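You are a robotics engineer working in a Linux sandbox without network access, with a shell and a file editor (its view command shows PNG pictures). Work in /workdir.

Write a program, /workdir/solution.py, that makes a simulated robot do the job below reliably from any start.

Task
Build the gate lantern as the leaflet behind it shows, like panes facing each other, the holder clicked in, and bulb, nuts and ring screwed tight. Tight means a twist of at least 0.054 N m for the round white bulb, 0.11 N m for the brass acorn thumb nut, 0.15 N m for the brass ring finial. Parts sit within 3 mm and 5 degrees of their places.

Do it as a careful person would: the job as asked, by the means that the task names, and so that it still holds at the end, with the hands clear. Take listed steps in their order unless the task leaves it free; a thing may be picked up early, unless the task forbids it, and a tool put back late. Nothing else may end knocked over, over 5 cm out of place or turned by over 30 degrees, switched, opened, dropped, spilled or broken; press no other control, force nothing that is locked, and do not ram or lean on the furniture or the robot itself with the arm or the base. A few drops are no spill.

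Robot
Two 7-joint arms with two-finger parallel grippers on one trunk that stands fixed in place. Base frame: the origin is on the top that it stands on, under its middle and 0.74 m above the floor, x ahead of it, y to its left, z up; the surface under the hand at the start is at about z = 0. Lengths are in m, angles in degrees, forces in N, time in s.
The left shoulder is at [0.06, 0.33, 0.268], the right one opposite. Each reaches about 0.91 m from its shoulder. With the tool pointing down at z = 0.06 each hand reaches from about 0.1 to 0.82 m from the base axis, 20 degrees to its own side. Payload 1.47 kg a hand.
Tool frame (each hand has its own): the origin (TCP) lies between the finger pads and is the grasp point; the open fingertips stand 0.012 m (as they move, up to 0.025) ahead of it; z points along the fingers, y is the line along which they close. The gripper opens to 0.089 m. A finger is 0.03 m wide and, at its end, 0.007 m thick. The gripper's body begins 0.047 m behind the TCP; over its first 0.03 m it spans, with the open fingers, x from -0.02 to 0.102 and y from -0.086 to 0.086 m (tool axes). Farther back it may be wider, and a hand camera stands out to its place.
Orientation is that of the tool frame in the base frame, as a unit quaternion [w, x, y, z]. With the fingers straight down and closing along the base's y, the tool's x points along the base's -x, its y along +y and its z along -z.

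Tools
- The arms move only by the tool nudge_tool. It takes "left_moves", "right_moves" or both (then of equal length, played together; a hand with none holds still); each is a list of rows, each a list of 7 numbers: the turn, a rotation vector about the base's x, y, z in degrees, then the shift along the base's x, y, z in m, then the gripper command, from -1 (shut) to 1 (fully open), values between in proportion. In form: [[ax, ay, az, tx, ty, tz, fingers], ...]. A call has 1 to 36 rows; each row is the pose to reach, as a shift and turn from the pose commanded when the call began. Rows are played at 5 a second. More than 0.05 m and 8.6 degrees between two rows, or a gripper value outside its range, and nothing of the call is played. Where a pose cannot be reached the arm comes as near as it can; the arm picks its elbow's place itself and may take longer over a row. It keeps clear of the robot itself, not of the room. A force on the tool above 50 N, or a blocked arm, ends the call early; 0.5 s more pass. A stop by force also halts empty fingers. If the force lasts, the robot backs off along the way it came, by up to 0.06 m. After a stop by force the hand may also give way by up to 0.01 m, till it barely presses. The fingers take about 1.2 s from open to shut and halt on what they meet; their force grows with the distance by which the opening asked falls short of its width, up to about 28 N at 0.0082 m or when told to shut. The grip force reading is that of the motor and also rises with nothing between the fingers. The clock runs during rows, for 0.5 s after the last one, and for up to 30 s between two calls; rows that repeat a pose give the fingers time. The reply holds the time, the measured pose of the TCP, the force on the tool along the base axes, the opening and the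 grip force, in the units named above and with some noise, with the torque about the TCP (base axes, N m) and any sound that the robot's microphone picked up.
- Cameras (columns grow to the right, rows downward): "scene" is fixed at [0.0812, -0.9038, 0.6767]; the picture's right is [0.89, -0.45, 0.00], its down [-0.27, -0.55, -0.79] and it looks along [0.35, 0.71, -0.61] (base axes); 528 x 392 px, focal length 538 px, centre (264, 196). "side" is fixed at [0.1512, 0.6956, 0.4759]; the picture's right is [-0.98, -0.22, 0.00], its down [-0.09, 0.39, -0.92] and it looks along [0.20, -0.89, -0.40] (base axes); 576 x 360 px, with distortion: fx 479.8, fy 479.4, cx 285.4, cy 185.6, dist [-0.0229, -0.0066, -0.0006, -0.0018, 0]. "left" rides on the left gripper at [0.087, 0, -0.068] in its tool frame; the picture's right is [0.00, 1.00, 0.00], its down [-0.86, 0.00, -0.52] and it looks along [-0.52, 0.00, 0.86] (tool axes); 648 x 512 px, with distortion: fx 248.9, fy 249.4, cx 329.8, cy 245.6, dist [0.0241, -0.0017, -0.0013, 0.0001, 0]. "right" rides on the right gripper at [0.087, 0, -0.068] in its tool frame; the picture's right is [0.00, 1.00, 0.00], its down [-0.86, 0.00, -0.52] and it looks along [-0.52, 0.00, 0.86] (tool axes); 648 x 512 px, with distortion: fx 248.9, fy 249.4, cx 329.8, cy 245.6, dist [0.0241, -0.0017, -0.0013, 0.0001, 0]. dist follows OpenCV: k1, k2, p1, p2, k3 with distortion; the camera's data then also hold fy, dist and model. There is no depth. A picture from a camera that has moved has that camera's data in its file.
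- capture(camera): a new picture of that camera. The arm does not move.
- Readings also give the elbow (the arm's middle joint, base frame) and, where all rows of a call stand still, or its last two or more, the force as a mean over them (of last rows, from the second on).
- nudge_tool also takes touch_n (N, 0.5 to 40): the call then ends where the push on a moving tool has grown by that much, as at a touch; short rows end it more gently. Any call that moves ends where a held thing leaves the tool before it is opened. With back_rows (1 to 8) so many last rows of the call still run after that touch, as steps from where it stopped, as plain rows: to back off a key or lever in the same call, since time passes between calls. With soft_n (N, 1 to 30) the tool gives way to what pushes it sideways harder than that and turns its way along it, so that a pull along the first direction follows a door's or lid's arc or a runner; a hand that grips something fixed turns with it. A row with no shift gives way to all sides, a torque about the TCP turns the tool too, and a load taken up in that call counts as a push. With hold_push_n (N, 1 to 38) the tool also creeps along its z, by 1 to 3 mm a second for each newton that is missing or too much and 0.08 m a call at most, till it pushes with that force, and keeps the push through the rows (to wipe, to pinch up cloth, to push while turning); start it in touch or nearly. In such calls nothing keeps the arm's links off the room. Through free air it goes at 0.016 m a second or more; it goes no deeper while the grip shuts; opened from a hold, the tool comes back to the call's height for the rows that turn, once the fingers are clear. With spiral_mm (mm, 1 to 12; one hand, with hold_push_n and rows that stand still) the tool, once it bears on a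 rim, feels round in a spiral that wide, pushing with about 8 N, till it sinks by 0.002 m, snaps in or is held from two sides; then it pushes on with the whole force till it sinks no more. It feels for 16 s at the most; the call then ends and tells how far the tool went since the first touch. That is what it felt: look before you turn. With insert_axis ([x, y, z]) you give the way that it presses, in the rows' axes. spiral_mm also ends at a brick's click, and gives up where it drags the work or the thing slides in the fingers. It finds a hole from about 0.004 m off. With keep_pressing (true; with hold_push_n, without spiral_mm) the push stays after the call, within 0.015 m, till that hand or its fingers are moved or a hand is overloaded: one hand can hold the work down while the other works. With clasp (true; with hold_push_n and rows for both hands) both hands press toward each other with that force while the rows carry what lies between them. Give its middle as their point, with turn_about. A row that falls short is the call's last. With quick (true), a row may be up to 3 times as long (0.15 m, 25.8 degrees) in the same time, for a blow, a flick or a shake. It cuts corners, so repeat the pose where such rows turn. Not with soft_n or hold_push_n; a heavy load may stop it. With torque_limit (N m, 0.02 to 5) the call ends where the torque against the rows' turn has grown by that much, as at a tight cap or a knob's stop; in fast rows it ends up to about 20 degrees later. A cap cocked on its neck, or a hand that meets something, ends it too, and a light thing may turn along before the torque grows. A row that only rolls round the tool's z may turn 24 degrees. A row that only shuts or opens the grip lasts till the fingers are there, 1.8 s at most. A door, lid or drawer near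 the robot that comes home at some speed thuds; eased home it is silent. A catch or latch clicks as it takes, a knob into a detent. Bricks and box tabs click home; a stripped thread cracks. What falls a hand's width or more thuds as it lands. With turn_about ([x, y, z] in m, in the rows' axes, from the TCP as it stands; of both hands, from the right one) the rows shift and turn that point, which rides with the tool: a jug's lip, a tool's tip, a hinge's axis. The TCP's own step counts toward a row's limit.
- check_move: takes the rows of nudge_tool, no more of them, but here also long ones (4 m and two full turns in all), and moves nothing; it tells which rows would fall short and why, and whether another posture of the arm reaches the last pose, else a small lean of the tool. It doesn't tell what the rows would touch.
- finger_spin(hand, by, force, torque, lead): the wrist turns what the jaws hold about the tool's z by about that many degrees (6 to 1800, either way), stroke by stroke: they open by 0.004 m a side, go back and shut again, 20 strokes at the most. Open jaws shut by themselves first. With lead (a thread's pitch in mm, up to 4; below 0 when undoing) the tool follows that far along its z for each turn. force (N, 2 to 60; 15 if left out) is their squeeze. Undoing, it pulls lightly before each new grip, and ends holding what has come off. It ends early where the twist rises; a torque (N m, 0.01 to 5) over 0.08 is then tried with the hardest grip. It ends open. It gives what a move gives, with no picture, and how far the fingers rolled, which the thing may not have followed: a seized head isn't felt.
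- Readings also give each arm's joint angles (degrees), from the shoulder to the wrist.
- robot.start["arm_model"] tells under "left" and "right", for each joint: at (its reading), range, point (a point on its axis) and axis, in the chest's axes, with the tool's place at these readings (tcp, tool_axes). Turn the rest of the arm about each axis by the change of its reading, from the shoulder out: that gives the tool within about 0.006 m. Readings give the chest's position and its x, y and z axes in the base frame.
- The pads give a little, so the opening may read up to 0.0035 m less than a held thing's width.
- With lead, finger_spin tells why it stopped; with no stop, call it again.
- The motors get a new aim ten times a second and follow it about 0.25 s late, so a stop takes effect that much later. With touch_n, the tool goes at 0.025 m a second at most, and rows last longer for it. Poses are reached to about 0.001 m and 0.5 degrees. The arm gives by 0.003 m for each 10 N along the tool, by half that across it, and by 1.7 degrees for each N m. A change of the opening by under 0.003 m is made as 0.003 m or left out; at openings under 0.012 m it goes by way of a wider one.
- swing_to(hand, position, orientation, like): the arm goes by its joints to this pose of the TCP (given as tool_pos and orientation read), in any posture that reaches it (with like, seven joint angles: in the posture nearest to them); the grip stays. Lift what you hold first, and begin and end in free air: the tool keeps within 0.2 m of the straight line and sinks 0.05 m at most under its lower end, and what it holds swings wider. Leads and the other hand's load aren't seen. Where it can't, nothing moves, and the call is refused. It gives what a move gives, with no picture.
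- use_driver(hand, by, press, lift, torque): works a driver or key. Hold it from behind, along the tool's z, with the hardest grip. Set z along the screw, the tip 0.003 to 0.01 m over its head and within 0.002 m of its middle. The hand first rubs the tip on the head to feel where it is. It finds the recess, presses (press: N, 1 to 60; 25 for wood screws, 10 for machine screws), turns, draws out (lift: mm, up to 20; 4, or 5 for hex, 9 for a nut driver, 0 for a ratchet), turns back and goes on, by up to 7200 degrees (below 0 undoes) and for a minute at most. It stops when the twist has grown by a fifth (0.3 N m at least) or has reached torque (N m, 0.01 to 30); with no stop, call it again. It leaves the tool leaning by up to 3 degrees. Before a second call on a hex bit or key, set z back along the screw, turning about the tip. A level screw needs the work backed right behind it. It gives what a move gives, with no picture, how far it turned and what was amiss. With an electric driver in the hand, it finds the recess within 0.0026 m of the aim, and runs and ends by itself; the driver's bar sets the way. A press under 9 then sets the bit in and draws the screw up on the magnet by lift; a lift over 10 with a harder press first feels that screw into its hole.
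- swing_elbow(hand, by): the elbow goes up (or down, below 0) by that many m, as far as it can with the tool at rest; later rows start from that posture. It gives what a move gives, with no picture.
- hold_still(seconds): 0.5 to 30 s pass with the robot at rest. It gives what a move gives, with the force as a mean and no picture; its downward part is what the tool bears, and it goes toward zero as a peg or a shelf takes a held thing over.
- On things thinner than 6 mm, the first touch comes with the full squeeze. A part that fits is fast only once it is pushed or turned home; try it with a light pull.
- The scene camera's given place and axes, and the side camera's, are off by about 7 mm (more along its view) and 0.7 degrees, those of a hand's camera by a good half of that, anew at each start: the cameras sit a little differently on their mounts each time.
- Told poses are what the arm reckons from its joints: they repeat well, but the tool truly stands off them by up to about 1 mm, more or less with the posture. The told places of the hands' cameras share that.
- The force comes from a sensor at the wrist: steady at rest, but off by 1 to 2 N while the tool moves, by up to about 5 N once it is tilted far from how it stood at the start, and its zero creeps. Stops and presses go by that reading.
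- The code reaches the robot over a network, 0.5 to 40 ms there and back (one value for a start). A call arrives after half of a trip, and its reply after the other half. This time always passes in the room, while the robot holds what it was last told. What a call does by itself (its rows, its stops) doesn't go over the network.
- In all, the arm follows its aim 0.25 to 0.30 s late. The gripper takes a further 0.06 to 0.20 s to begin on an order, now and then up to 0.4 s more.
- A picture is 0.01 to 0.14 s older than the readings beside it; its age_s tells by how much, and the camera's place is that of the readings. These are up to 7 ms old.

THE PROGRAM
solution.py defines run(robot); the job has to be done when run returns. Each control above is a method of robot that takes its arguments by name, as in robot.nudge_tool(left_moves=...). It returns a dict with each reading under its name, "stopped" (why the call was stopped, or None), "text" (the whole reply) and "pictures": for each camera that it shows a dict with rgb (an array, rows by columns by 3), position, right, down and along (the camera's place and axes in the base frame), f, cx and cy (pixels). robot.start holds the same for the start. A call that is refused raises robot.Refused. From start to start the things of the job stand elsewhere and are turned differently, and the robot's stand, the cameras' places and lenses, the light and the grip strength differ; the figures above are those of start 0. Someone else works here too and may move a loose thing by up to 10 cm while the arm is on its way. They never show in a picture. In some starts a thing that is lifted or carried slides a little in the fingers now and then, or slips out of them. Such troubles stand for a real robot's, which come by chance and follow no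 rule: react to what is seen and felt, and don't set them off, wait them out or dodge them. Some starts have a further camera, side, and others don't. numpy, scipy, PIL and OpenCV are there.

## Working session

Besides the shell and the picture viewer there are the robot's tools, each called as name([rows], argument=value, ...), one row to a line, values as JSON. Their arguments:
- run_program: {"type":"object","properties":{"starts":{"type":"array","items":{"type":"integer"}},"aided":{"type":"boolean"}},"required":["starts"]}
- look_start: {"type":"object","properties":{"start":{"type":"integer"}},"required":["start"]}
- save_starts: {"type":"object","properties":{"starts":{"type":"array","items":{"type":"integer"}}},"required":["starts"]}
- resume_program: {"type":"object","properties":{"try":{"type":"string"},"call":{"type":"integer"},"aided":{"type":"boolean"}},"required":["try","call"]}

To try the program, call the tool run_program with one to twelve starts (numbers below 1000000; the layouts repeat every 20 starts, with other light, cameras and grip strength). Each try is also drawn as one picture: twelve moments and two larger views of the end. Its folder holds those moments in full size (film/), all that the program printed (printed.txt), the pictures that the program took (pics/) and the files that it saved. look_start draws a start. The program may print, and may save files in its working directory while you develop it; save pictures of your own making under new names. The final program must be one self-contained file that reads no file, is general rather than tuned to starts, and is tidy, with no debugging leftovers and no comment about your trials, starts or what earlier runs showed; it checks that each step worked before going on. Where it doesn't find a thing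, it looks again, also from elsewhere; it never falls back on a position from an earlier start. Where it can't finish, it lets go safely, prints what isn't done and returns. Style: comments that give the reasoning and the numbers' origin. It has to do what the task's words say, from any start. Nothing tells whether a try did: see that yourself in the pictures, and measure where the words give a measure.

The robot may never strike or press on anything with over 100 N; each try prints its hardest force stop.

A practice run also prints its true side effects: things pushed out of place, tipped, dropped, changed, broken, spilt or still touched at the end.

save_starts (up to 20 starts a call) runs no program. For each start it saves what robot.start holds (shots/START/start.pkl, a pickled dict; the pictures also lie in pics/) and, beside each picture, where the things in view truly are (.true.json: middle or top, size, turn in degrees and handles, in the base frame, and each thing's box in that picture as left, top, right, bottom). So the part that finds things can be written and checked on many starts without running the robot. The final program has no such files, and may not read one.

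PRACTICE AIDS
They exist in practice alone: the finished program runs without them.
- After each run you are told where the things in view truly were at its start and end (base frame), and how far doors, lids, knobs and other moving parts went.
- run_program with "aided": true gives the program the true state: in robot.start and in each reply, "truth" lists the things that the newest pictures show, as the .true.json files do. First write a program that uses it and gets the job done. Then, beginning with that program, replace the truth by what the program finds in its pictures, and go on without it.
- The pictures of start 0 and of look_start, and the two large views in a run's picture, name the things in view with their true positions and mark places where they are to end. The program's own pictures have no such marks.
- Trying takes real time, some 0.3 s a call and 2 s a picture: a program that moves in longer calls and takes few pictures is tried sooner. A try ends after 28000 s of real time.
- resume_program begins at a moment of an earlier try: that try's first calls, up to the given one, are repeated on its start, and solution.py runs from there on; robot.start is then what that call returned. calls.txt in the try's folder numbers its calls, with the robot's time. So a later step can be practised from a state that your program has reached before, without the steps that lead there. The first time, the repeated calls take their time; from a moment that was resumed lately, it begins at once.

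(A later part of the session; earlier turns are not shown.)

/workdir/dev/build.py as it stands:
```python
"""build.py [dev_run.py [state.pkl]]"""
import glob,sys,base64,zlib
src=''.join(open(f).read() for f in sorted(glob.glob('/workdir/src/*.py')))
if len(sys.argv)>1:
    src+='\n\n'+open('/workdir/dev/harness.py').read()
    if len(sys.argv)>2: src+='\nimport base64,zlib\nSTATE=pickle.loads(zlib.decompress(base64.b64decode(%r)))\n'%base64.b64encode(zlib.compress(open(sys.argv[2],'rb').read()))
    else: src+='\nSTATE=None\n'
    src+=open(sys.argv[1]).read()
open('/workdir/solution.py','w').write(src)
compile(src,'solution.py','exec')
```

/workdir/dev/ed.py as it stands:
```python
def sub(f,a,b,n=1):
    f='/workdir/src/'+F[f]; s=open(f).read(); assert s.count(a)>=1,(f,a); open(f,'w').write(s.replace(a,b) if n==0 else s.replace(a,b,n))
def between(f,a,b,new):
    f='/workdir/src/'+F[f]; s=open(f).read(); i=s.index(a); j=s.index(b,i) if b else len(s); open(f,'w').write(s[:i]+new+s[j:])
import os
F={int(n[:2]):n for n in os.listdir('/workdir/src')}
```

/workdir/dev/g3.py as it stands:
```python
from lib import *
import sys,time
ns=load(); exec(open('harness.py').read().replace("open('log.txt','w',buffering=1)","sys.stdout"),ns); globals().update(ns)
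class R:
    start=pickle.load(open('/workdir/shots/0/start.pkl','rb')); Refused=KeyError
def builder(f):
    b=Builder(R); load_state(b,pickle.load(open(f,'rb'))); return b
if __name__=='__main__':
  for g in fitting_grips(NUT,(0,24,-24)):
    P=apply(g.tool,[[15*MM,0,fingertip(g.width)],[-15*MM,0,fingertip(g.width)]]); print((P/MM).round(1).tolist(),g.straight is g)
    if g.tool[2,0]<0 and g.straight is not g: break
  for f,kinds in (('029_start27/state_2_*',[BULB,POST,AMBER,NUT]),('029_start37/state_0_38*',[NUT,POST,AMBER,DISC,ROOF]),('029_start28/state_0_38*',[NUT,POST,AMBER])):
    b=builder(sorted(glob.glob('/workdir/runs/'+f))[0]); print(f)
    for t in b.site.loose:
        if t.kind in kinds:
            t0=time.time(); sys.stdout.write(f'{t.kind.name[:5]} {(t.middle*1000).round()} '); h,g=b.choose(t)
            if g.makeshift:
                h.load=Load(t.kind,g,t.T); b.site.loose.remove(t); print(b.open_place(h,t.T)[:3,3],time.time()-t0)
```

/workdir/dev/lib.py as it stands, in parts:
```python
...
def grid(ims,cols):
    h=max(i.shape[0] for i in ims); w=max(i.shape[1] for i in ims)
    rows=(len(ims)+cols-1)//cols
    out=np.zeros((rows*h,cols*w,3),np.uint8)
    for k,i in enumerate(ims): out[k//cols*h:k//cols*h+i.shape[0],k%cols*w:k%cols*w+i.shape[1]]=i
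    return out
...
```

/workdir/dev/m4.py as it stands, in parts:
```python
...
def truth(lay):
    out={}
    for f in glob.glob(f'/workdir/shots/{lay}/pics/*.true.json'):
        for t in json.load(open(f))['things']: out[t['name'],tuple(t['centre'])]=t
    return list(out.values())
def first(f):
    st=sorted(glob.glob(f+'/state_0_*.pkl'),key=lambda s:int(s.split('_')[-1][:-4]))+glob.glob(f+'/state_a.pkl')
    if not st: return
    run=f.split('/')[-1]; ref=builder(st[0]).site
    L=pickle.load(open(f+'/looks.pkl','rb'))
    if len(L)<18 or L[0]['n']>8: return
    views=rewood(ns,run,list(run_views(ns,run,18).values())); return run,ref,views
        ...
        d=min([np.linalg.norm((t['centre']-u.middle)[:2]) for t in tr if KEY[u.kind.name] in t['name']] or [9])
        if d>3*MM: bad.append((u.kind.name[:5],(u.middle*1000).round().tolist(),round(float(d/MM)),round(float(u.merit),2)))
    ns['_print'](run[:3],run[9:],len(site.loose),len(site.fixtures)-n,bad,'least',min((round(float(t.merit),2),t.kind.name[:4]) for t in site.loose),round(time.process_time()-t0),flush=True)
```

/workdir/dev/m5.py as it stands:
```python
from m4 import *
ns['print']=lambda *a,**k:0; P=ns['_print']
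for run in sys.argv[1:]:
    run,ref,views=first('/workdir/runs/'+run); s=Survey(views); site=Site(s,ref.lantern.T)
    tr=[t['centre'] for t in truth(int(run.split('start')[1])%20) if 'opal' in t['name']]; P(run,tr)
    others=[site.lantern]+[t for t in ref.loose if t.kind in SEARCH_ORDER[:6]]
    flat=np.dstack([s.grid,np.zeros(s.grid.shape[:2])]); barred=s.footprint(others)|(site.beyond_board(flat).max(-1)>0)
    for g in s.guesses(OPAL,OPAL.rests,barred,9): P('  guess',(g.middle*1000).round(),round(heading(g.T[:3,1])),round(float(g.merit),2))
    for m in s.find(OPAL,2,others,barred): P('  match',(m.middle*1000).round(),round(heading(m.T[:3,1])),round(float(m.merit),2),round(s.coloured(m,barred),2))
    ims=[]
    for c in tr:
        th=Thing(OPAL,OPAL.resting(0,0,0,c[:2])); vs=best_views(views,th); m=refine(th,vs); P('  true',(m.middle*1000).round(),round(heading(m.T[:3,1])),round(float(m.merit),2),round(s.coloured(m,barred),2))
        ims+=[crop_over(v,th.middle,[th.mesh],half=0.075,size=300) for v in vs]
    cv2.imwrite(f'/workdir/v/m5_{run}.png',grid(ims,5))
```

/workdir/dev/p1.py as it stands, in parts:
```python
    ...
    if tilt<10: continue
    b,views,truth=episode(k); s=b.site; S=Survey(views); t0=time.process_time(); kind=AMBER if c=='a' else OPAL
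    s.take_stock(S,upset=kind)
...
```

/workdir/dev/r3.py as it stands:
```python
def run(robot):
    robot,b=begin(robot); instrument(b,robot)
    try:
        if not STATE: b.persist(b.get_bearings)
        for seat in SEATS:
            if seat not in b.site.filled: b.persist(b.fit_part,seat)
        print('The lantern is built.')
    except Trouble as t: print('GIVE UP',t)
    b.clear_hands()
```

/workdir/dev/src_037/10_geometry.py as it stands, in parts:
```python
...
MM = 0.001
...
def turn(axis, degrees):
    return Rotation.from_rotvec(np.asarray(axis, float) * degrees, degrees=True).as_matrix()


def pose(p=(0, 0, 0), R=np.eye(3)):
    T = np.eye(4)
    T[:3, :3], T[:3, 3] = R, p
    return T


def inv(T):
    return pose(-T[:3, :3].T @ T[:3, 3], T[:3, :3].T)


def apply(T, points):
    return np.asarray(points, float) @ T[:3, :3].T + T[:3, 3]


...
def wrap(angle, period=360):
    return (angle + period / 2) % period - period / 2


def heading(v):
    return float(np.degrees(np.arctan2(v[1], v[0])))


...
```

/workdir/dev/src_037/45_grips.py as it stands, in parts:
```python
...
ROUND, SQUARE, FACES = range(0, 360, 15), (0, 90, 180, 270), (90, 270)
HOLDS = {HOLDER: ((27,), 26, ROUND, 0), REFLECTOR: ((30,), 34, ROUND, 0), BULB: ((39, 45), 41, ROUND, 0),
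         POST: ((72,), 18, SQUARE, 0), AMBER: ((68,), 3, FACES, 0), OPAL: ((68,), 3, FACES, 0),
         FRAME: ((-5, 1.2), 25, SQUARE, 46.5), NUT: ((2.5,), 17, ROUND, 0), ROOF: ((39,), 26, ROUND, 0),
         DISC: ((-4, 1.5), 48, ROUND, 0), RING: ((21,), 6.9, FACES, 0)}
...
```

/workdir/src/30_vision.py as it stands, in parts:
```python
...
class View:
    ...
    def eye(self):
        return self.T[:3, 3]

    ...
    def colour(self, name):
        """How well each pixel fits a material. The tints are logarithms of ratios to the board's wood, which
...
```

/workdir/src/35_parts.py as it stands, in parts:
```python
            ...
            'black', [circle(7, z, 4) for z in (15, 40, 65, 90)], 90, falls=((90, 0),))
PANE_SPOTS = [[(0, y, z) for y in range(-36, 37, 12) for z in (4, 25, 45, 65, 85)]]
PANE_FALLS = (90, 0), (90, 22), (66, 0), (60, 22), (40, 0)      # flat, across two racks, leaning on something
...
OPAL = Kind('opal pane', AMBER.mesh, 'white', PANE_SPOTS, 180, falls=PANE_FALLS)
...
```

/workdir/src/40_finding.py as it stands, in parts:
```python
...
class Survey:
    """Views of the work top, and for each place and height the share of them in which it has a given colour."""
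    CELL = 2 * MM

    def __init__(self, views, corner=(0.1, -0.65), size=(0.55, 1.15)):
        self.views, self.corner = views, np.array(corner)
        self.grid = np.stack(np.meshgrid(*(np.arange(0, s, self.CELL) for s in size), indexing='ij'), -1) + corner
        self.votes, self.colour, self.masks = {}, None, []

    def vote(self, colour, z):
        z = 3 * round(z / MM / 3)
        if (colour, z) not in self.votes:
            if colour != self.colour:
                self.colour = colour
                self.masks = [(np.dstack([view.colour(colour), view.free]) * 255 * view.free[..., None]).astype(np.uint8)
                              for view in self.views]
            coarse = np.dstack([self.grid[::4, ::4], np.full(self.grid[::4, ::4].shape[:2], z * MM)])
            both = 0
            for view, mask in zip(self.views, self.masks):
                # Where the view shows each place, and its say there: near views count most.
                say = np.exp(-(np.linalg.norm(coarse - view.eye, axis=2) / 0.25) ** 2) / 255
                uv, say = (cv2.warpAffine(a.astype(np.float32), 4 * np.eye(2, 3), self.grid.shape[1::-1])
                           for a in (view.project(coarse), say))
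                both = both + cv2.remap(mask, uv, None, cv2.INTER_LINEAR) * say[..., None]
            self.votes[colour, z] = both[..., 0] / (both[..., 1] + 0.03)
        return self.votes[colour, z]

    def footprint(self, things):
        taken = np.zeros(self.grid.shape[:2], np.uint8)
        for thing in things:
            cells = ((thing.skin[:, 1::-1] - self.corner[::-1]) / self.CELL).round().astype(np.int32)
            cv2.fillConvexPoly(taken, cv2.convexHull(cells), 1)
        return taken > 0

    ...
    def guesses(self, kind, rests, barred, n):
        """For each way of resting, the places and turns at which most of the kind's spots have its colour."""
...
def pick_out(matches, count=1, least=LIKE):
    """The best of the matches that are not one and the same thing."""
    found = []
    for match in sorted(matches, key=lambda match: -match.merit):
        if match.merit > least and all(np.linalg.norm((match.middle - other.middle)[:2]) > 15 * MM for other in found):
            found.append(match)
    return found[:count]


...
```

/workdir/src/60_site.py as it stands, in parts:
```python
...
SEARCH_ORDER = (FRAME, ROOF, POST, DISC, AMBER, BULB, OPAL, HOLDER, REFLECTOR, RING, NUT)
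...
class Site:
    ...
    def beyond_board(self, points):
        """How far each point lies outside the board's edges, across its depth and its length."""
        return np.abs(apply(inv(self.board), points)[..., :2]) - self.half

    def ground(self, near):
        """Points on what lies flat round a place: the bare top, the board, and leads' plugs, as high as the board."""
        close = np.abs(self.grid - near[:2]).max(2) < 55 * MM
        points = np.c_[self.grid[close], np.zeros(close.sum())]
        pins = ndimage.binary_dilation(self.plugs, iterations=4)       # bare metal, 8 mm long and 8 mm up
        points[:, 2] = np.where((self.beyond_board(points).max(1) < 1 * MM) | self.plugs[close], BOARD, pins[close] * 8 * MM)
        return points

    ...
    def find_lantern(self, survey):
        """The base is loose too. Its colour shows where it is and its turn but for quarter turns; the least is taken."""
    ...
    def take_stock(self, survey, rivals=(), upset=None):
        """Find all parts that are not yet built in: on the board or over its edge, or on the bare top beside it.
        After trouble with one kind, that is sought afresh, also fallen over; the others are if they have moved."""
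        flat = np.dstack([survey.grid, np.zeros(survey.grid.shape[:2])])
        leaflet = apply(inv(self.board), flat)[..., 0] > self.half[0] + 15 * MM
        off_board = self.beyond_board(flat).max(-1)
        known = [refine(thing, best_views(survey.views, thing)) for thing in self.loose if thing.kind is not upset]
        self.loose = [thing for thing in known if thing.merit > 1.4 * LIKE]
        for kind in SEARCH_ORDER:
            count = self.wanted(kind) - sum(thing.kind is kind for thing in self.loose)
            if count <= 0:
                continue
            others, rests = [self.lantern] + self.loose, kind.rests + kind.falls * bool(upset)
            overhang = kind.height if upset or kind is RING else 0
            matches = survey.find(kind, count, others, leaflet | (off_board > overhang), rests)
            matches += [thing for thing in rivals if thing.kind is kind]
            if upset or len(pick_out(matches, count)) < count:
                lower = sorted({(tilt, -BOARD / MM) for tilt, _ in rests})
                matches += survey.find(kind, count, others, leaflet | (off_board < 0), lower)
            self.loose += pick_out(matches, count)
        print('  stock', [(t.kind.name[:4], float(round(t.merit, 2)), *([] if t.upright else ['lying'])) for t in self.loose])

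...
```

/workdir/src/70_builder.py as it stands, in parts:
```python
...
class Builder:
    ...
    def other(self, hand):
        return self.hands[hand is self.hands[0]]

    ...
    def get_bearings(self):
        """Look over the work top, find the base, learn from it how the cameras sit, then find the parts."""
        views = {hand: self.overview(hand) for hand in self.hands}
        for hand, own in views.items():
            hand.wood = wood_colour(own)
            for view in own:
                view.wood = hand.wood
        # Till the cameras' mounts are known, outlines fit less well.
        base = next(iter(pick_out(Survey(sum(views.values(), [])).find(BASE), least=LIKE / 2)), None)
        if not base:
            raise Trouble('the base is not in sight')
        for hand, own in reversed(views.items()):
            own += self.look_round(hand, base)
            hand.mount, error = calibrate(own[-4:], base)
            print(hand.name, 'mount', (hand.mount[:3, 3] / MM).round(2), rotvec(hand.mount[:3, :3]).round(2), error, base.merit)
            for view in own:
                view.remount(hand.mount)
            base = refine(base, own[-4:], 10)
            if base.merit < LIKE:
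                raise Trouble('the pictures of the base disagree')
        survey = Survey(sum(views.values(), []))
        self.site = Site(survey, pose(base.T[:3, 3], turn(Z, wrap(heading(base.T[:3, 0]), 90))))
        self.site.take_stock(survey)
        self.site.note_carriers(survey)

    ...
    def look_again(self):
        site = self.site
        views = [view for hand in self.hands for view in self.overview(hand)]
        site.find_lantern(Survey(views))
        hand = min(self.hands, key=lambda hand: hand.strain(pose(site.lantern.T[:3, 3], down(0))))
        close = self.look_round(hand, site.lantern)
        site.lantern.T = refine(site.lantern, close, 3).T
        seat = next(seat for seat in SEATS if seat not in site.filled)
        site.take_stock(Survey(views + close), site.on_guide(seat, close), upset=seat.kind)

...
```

View /workdir/v/m5_037_start63.png

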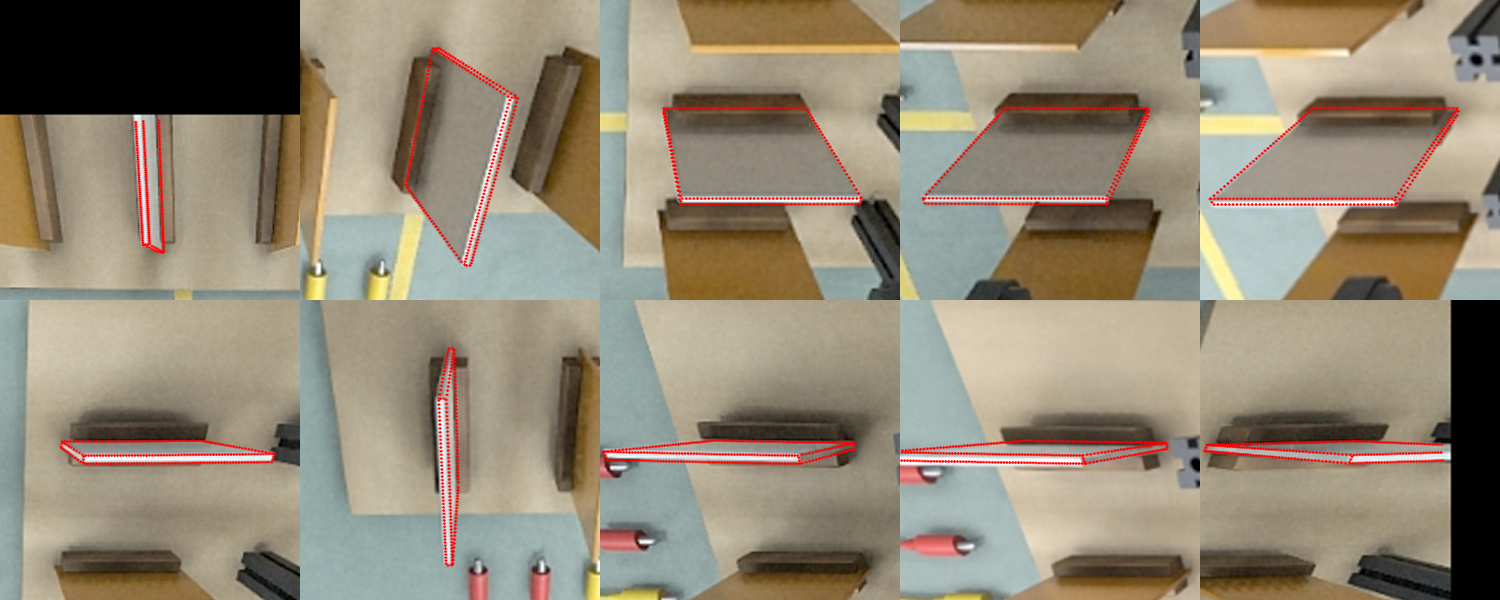

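```bash
cd /workdir && grep -n "PANE_SPOTS\|^AMBER\|^OPAL" dev/src_037/35_parts.py; grep -n -A3 "^AMBER" dev/src_037/35_parts.py
```

```text
86:PANE_SPOTS = [[(0, y, z) for y in range(-36, 37, 9) for z in (45, 70, 87)]]
87:AMBER = Kind('amber pane', box(-1.5, 1.5, -39.5, 39.5, 0, 88), 'amber', PANE_SPOTS, 180, falls=(90, 76))
88:OPAL = Kind('opal pane', AMBER.mesh, 'white', PANE_SPOTS, 180, falls=(90, 76))
87:AMBER = Kind('amber pane', box(-1.5, 1.5, -39.5, 39.5, 0, 88), 'amber', PANE_SPOTS, 180, falls=(90, 76))
88-OPAL = Kind('opal pane', AMBER.mesh, 'white', PANE_SPOTS, 180, falls=(90, 76))
89-PANES = AMBER, OPAL
90-FRAME = Kind('top frame', lathe([(34, 3), (34, 0), (59, 0), (59, 6), (34, 6), (34, 3)], 4)
```

```bash
cd /workdir/dev && cat > m6.py <<'EOF'
from m4 import *
import copy
ns['print']=lambda *a,**k:0; P=ns['_print']
V={}
for cn in ('white','grey'):
  for sn,zs in (('old',(45,70,87)),('new',(4,25,45,65,85)),('mix',(30,50,70,87,87))):
    k=copy.copy(OPAL); k.colour=cn; k.spots=np.array([(0,y,z) for y in range(-36,37,12) for z in zs])*MM; V[cn,sn]=k
P(list(V))
fs=sorted(sum((glob.glob('/workdir/runs/'+p) for p in sys.argv[2:]),[]))
for f in fs[int(sys.argv[1])::2]:
    r=first(f)
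    if not r: continue
    run,ref,views=r; s=Survey(views); site=Site(s,ref.lantern.T)
    tr=np.array([t['centre'] for t in truth(int(run.split('start')[1])%20) if 'opal' in t['name']])
    others=[site.lantern]+[t for t in ref.loose if t.kind in SEARCH_ORDER[:6]]
    flat=np.dstack([s.grid,np.zeros(s.grid.shape[:2])]); barred=s.footprint(others)|(site.beyond_board(flat).max(-1)>0)
    out=[]
    for key,k in V.items():
        gs=list(s.guesses(k,k.rests,barred,40)); D=np.array([np.linalg.norm((g.middle-tr)[:,:2],axis=1) for g in gs])
        rank=[next((i for i in range(len(gs)) if D[i,j]<0.018),99) for j in range(2)]; w=max(rank)
        out.append(f'{w:2d} {gs[w].merit if w<99 else 0:.2f}/{max([g.merit for g,d in zip(gs,D) if d.min()>0.018] or [0]):.2f}')
    P(run[:3],run[9:],' | '.join(out),flush=True)
EOF
export PYTHONPATH=.:$PYTHONPATH; (timeout 570 python m6.py 0 '041*' '037*' '032*' > o1.txt 2>&1 & timeout 570 python m6.py 1 '041*' '037*' '032*' > o2.txt 2>&1; wait; cat o1.txt o2.txt)
```

```text
[('white', 'old'), ('white', 'new'), ('white', 'mix'), ('grey', 'old'), ('grey', 'new'), ('grey', 'mix')]
032 41  1 0.57/0.51 |  1 0.40/0.37 |  1 0.60/0.50 |  1 0.63/0.51 |  1 0.48/0.41 |  1 0.65/0.51
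032 44  2 0.54/0.57 |  6 0.36/0.45 |  1 0.57/0.55 |  1 0.60/0.58 |  6 0.41/0.49 |  1 0.61/0.57
032 48  2 0.50/0.55 |  6 0.37/0.40 |  1 0.54/0.51 |  2 0.55/0.58 |  7 0.41/0.45 |  1 0.58/0.55
032 53  3 0.54/0.65 |  7 0.37/0.50 |  3 0.57/0.66 |  4 0.57/0.66 |  6 0.40/0.53 |  5 0.60/0.69
032 58  5 0.53/0.71 |  8 0.35/0.53 |  7 0.56/0.73 |  4 0.59/0.73 |  5 0.40/0.58 |  5 0.60/0.73
037 49  3 0.54/0.58 |  2 0.40/0.48 |  3 0.56/0.57 |  2 0.58/0.58 |  3 0.45/0.52 |  1 0.60/0.58
037 54  4 0.51/0.55 |  3 0.38/0.40 |  2 0.54/0.55 |  2 0.56/0.58 |  3 0.42/0.45 |  2 0.58/0.59
037 56  2 0.53/0.55 |  2 0.36/0.45 |  1 0.55/0.54 |  1 0.60/0.56 |  2 0.44/0.49 |  1 0.62/0.55
037 63 12 0.44/0.71 | 12 0.28/0.55 |  7 0.47/0.73 |  8 0.55/0.73 | 11 0.37/0.60 |  4 0.56/0.75
037 67  3 0.53/0.64 |  9 0.36/0.48 |  5 0.55/0.67 |  3 0.58/0.69 |  7 0.42/0.55 |  4 0.60/0.72
041 48  4 0.42/0.54 |  9 0.27/0.41 |  2 0.43/0.51 |  8 0.45/0.59 | 14 0.29/0.45 |  3 0.47/0.55
041 56  2 0.54/0.55 |  3 0.38/0.45 |  1 0.57/0.54 |  1 0.58/0.56 |  3 0.43/0.49 |  1 0.60/0.55
[('white', 'old'), ('white', 'new'), ('white', 'mix'), ('grey', 'old'), ('grey', 'new'), ('grey', 'mix')]
032 42  3 0.49/0.56 |  2 0.33/0.45 |  2 0.52/0.55 |  1 0.64/0.56 |  2 0.44/0.47 |  1 0.64/0.55
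032 45  1 0.59/0.53 |  2 0.42/0.43 |  1 0.61/0.51 |  1 0.69/0.53 |  1 0.51/0.45 |  1 0.68/0.52
032 52  1 0.57/0.52 |  2 0.42/0.42 |  1 0.60/0.51 |  1 0.65/0.53 |  1 0.50/0.48 |  1 0.66/0.51
032 57  4 0.46/0.57 |  5 0.29/0.45 |  2 0.49/0.55 |  1 0.58/0.57 |  2 0.40/0.50 |  1 0.59/0.56
032 59  2 0.53/0.54 |  4 0.35/0.40 |  1 0.56/0.54 |  1 0.59/0.54 |  3 0.40/0.48 |  1 0.60/0.55
037 55  2 0.45/0.49 |  6 0.30/0.41 |  3 0.46/0.49 |  3 0.50/0.53 | 10 0.34/0.44 |  1 0.51/0.50
037 60  3 0.45/0.60 |  4 0.31/0.48 |  3 0.50/0.60 |  2 0.50/0.62 |  4 0.36/0.53 |  2 0.53/0.63
037 66  2 0.54/0.69 |  8 0.37/0.53 |  9 0.57/0.72 |  2 0.63/0.70 |  6 0.46/0.58 |  2 0.63/0.73
037 72  4 0.43/0.53 |  6 0.29/0.41 |  3 0.45/0.52 |  5 0.52/0.54 |  3 0.35/0.47 |  2 0.52/0.52
041 54  2 0.53/0.55 |  3 0.39/0.40 |  1 0.56/0.55 |  2 0.56/0.57 |  4 0.42/0.45 |  1 0.59/0.58
```

```bash
cd /workdir/dev && cat > e7.py <<'EOF'
from ed import *
sub(40,'''    """Views of the work top, and for each place and height the share of them in which it has a given colour."""
    CELL = 2 * MM

    def __init__(self, views, corner=(0.1, -0.65), size=(0.55, 1.15)):
        self.views, self.corner = views, np.array(corner)
''','''    """Views of the work top, and for each place and height the share of them in which it has a given colour.
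    The leaflet shows the parts in their own colours on white, so a view has no say where it has that behind."""
    CELL = 2 * MM

    def __init__(self, views, on_leaflet=None, corner=(0.1, -0.65), size=(0.55, 1.15)):
        self.views, self.on_leaflet, self.corner = views, on_leaflet, np.array(corner)
''')
sub(40,'''                uv, say = (cv2''','''                if self.on_leaflet:
                    say *= ~self.on_leaflet(view.eye + (coarse - view.eye) * view.eye[2] / max(view.eye[2] - z * MM, MM))
                uv, say = (cv2''')
sub(60,'''    def ground(self, near):''','''    def on_leaflet(self, points):
        return apply(inv(self.board), points)[..., 0] > self.half[0] + 15 * MM

    def ground(self, near):''')
sub(60,'''        leaflet = apply(inv(self.board), flat)[..., 0] > self.half[0] + 15 * MM
        off_board = self.beyond_board(flat).max(-1)
''','''        leaflet, off_board = self.on_leaflet(flat), self.beyond_board(flat).max(-1)
''')
sub(70,'''        survey = Survey(sum(views.values(), []))
        self.site = Site(survey, pose(base.T[:3, 3], turn(Z, wrap(heading(base.T[:3, 0]), 90))))
''','''        views = sum(views.values(), [])
        self.site = Site(Survey(views), pose(base.T[:3, 3], turn(Z, wrap(heading(base.T[:3, 0]), 90))))
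        survey = Survey(views, self.site.on_leaflet)
''')
sub(70,'site.find_lantern(Survey(views))','site.find_lantern(Survey(views, site.on_leaflet))')
sub(70,'Survey(views + close)','Survey(views + close, site.on_leaflet)')
EOF
export PYTHONPATH=.:$PYTHONPATH; python e7.py; sed -i 's/site=Site(s,ref.lantern.T)$/site=Site(s,ref.lantern.T); s=Survey(views,site.on_leaflet)/' m4.py m5.py m6.py m3.py; sed -i 's/S=Survey(views)/S=Survey(views,s.on_leaflet)/' p1.py;  (timeout 570 python m6.py 0 '041*' '037*' '032*' > o1.txt 2>&1 & timeout 570 python m6.py 1 '041*' '037*' '032*' > o2.txt 2>&1; wait; cat o1.txt o2.txt)
```

```text
[('white', 'old'), ('white', 'new'), ('white', 'mix'), ('grey', 'old'), ('grey', 'new'), ('grey', 'mix')]
032 41  1 0.57/0.35 |  1 0.40/0.26 |  1 0.60/0.31 |  1 0.63/0.47 |  1 0.48/0.36 |  1 0.65/0.41
032 44  1 0.54/0.40 |  1 0.36/0.25 |  1 0.57/0.43 |  1 0.60/0.45 |  1 0.41/0.00 |  1 0.61/0.46
032 48  1 0.50/0.00 |  1 0.37/0.27 |  1 0.54/0.00 |  1 0.55/0.37 |  1 0.41/0.29 |  1 0.58/0.36
032 53  1 0.54/0.00 |  1 0.37/0.29 |  1 0.57/0.00 |  1 0.57/0.00 |  1 0.40/0.00 |  1 0.60/0.39
032 58  1 0.53/0.40 |  1 0.35/0.25 |  1 0.56/0.42 |  1 0.59/0.44 |  1 0.40/0.00 |  1 0.60/0.42
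037 49  1 0.54/0.00 |  1 0.40/0.25 |  1 0.56/0.00 |  1 0.58/0.00 |  1 0.45/0.00 |  1 0.60/0.00
037 54  1 0.51/0.00 |  2 0.38/0.27 |  1 0.54/0.00 |  1 0.56/0.00 |  1 0.42/0.00 |  1 0.58/0.00
037 56  1 0.53/0.33 |  1 0.36/0.31 |  1 0.55/0.00 |  1 0.60/0.37 |  1 0.44/0.32 |  1 0.62/0.00
037 63  1 0.44/0.36 |  1 0.28/0.24 |  1 0.47/0.42 |  1 0.55/0.44 |  1 0.37/0.31 |  1 0.56/0.45
037 67  1 0.53/0.00 |  2 0.36/0.00 |  2 0.55/0.29 |  1 0.58/0.00 |  1 0.42/0.00 |  1 0.60/0.39
041 48  1 0.42/0.33 |  2 0.27/0.27 |  1 0.43/0.00 |  3 0.45/0.48 |  3 0.29/0.36 |  1 0.47/0.42
041 56  1 0.54/0.33 |  1 0.38/0.31 |  1 0.57/0.00 |  1 0.58/0.36 |  1 0.43/0.33 |  1 0.60/0.00
[('white', 'old'), ('white', 'new'), ('white', 'mix'), ('grey', 'old'), ('grey', 'new'), ('grey', 'mix')]
032 42  1 0.49/0.40 |  1 0.33/0.28 |  1 0.52/0.00 |  1 0.64/0.00 |  1 0.44/0.00 |  1 0.64/0.00
032 45  1 0.59/0.00 |  1 0.42/0.25 |  1 0.61/0.00 |  1 0.69/0.38 |  1 0.51/0.28 |  1 0.68/0.00
032 52  1 0.57/0.00 |  1 0.42/0.38 |  1 0.60/0.00 |  1 0.65/0.37 |  1 0.50/0.34 |  1 0.66/0.00
032 57  1 0.46/0.38 |  4 0.29/0.33 |  1 0.49/0.40 |  1 0.58/0.00 |  1 0.40/0.34 |  1 0.59/0.00
032 59  1 0.53/0.00 |  2 0.35/0.35 |  1 0.56/0.00 |  1 0.59/0.00 |  1 0.40/0.36 |  1 0.60/0.00
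037 55  1 0.45/0.35 |  1 0.30/0.25 |  1 0.46/0.30 |  3 0.50/0.53 |  7 0.34/0.38 |  1 0.51/0.46
037 60  1 0.45/0.00 |  1 0.31/0.26 |  1 0.50/0.29 |  1 0.50/0.00 |  1 0.36/0.00 |  1 0.53/0.37
037 66  1 0.54/0.43 |  2 0.37/0.29 |  1 0.57/0.41 |  1 0.63/0.00 |  1 0.46/0.00 |  1 0.63/0.43
037 72  1 0.43/0.41 |  5 0.29/0.33 |  1 0.45/0.34 |  3 0.52/0.54 |  2 0.35/0.39 |  1 0.52/0.47
041 54  1 0.53/0.00 |  2 0.39/0.27 |  1 0.56/0.00 |  1 0.56/0.00 |  1 0.42/0.00 |  1 0.59/0.00
```

```bash
cd /workdir/dev && cat > e7.py <<'EOF'
from ed import *
sub(35,"for z in (4, 25, 45, 65, 85)]]","for z in (12, 35, 55, 72, 87, 87)]]     # the lit top edge shows best")
EOF
export PYTHONPATH=.:$PYTHONPATH; python e7.py; sed -i "s/if d>3\*MM: bad/if d>3*MM and u.kind not in (NUT,RING): bad/" m4.py; (timeout 570 python m4.py 0 '04*' '037*' '036*' '034*' '032*' > o1.txt 2>&1 & timeout 570 python m4.py 1 '04*' '037*' '036*' '034*' '032*' > o2.txt 2>&1; wait; cat o1.txt o2.txt)
```

```text
032 41 19 6642 [] least (0.58, 'ring') 23
032 44 19 6642 [] least (0.5, 'ring') 23
032 48 19 6642 [] least (0.46, 'opal') 23
032 53 19 6642 [] least (0.53, 'ring') 24
032 58 19 6642 [] least (0.48, 'ring') 23
037 55 19 6642 [] least (0.51, 'opal') 24
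037 60 19 5898 [] least (0.49, 'ring') 20
037 66 19 6642 [] least (0.51, 'ring') 24
037 72 19 6642 [] least (0.54, 'opal') 23
040 48 19 5898 [] least (0.45, 'opal') 24
040 55 19 6642 [] least (0.51, 'opal') 23
041 54 19 6642 [] least (0.59, 'opal') 21
032 42 19 6642 [] least (0.54, 'post') 22
032 45 19 6642 [] least (0.58, 'post') 20
032 52 19 6642 [] least (0.59, 'ring') 24
032 57 19 5898 [] least (0.52, 'post') 25
032 59 19 6642 [] least (0.4, 'ring') 23
037 49 19 6642 [] least (0.43, 'ring') 21
037 54 19 5898 [] least (0.56, 'post') 21
037 56 19 6642 [] least (0.57, 'ring') 21
037 63 19 6642 [] least (0.47, 'ring') 24
037 67 19 6642 [] least (0.5, 'ring') 21
040 21 19 6642 [] least (0.54, 'opal') 21
040 50 19 6642 [] least (0.55, 'ring') 22
041 48 19 5898 [] least (0.45, 'opal') 23
041 56 19 6642 [] least (0.57, 'ring') 19
```

```bash
cd /workdir/dev && export PYTHONPATH=.:$PYTHONPATH; (timeout 570 python p1.py 0 1 2  > o1.txt 2>&1 & timeout 570 python p1.py 3 4 5 6 7 > o2.txt 2>&1; wait; cat o1.txt o2.txt)
```

```text
0 a [0.239, 0.366, 0.057] 56 (array([ 1., -1.,  2.]), 56, 90, 0.57) others [('o', [414.0, 344.0, 56.0], 0.62), ('o', [483.0, 137.0, 56.0], 0.65), ('a', [306.0, 342.0, 48.0], 0.69)] 54
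0 a [0.307, 0.343, 0.048] 37 (array([-1., -1., -0.]), 39, -90, 0.69) others [('o', [414.0, 344.0, 56.0], 0.62), ('o', [483.0, 137.0, 56.0], 0.65), ('a', [240.0, 365.0, 59.0], 0.57)] 52
1 a [0.239, 0.366, 0.057] 56 (array([ 1., -3.,  4.]), 52, 88, 0.65) others [('o', [483.0, 134.0, 56.0], 0.67), ('a', [301.0, 342.0, 56.0], 0.69), ('o', [474.0, 345.0, 14.0], 0.93)] 92
1 a [0.307, 0.343, 0.048] 37 (array([-6., -1.,  8.]), 37, -89, 0.69) others [('o', [483.0, 134.0, 56.0], 0.67), ('a', [240.0, 363.0, 61.0], 0.65), ('o', [474.0, 345.0, 14.0], 0.93)] 94
1 o [0.474, 0.345, 0.014] 90 (array([-0.,  0.,  0.]), 89, -90, 0.93) others [('a', [301.0, 342.0, 56.0], 0.69), ('a', [240.0, 363.0, 61.0], 0.65), ('o', [90.0, -324.0, -5.0], 0.38)] 104
2 a [0.289, 0.348, 0.057] 56 (array([ 1., -2.,  4.]), 53, 89, 0.72) others [('o', [330.0, 345.0, 56.0], 0.63), ('a', [276.0, 352.0, 46.0], 0.57), ('o', [425.0, 370.0, 47.0], 0.76)] 70
2 o [0.424, 0.37, 0.045] 42 (array([1., 0., 2.]), 41, -90, 0.76) others [('a', [392.0, 346.0, 56.0], 0.55), ('a', [290.0, 346.0, 61.0], 0.72), ('o', [331.0, 346.0, 56.0], 0.46)] 71
3 a [0.296, 0.347, 0.036] 90 (array([119.,   9.,  -1.]), 67, -91, 0.76) others [('o', [311.0, 350.0, 59.0], 0.47), ('o', [93.0, -321.0, -2.0], 0.39)] 79
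3 a [0.414, 0.356, 0.034] 66 (array([1., 0., 1.]), 67, -91, 0.76) others [('o', [311.0, 350.0, 59.0], 0.47), ('o', [93.0, -321.0, -2.0], 0.39)] 74
3 o [0.414, 0.371, 0.031] 66 (array([-103.,  -21.,   28.]), 33, 88, 0.47) others [('a', [415.0, 356.0, 35.0], 0.76), ('o', [93.0, -321.0, -2.0], 0.39)] 74
4 a [0.19, 0.239, 0.01] 101 (array([ 5., -1., 19.]), 115, -90, 0.64) others [('o', [466.0, 245.0, 56.0], 0.79), ('a', [396.0, 245.0, 56.0], 0.69), ('o', [274.0, 236.0, 31.0], 0.8)] 86
4 o [0.274, 0.236, 0.031] 66 (array([0., 0., 0.]), 67, -90, 0.8) others [('a', [396.0, 245.0, 56.0], 0.69), ('a', [195.0, 238.0, 29.0], 0.64), ('o', [466.0, 245.0, 56.0], 0.79)] 78
5 a [0.19, 0.239, 0.01] 101 (array([ 5., -1., 20.]), 115, -90, 0.64) others [('a', [211.0, 243.0, 23.0], 0.43), ('o', [425.0, 260.0, 38.0], 0.94), ('o', [275.0, 236.0, 31.0], 0.81)] 101
```

```bash
cd /workdir/dev && cat > e7.py <<'EOF'
from ed import *
sub(40,'''        if match.merit > least and all(np.linalg.norm((match.middle - other.middle)[:2]) > 15 * MM for other in found):
''','''        gap = min((np.linalg.norm((match.middle - other.middle)[:2]) for other in found), default=np.inf)
        if match.merit > least and gap > max(15 * MM, 0.4 * match.kind.height):
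''')
sub(45,"AMBER: ((68,), 3, FACES, 0), OPAL: ((68,), 3, FACES, 0)","AMBER: ((58, 68), 3, FACES, 0), OPAL: ((58, 68), 3, FACES, 0)")
sub(45,"FRAME: ((-5, 1.2)","FRAME: ((-7, 1.2)")
EOF
export PYTHONPATH=.:$PYTHONPATH; python e7.py; cd ..; python dev/build.py dev/r3.py
```

```text
(no output)
```

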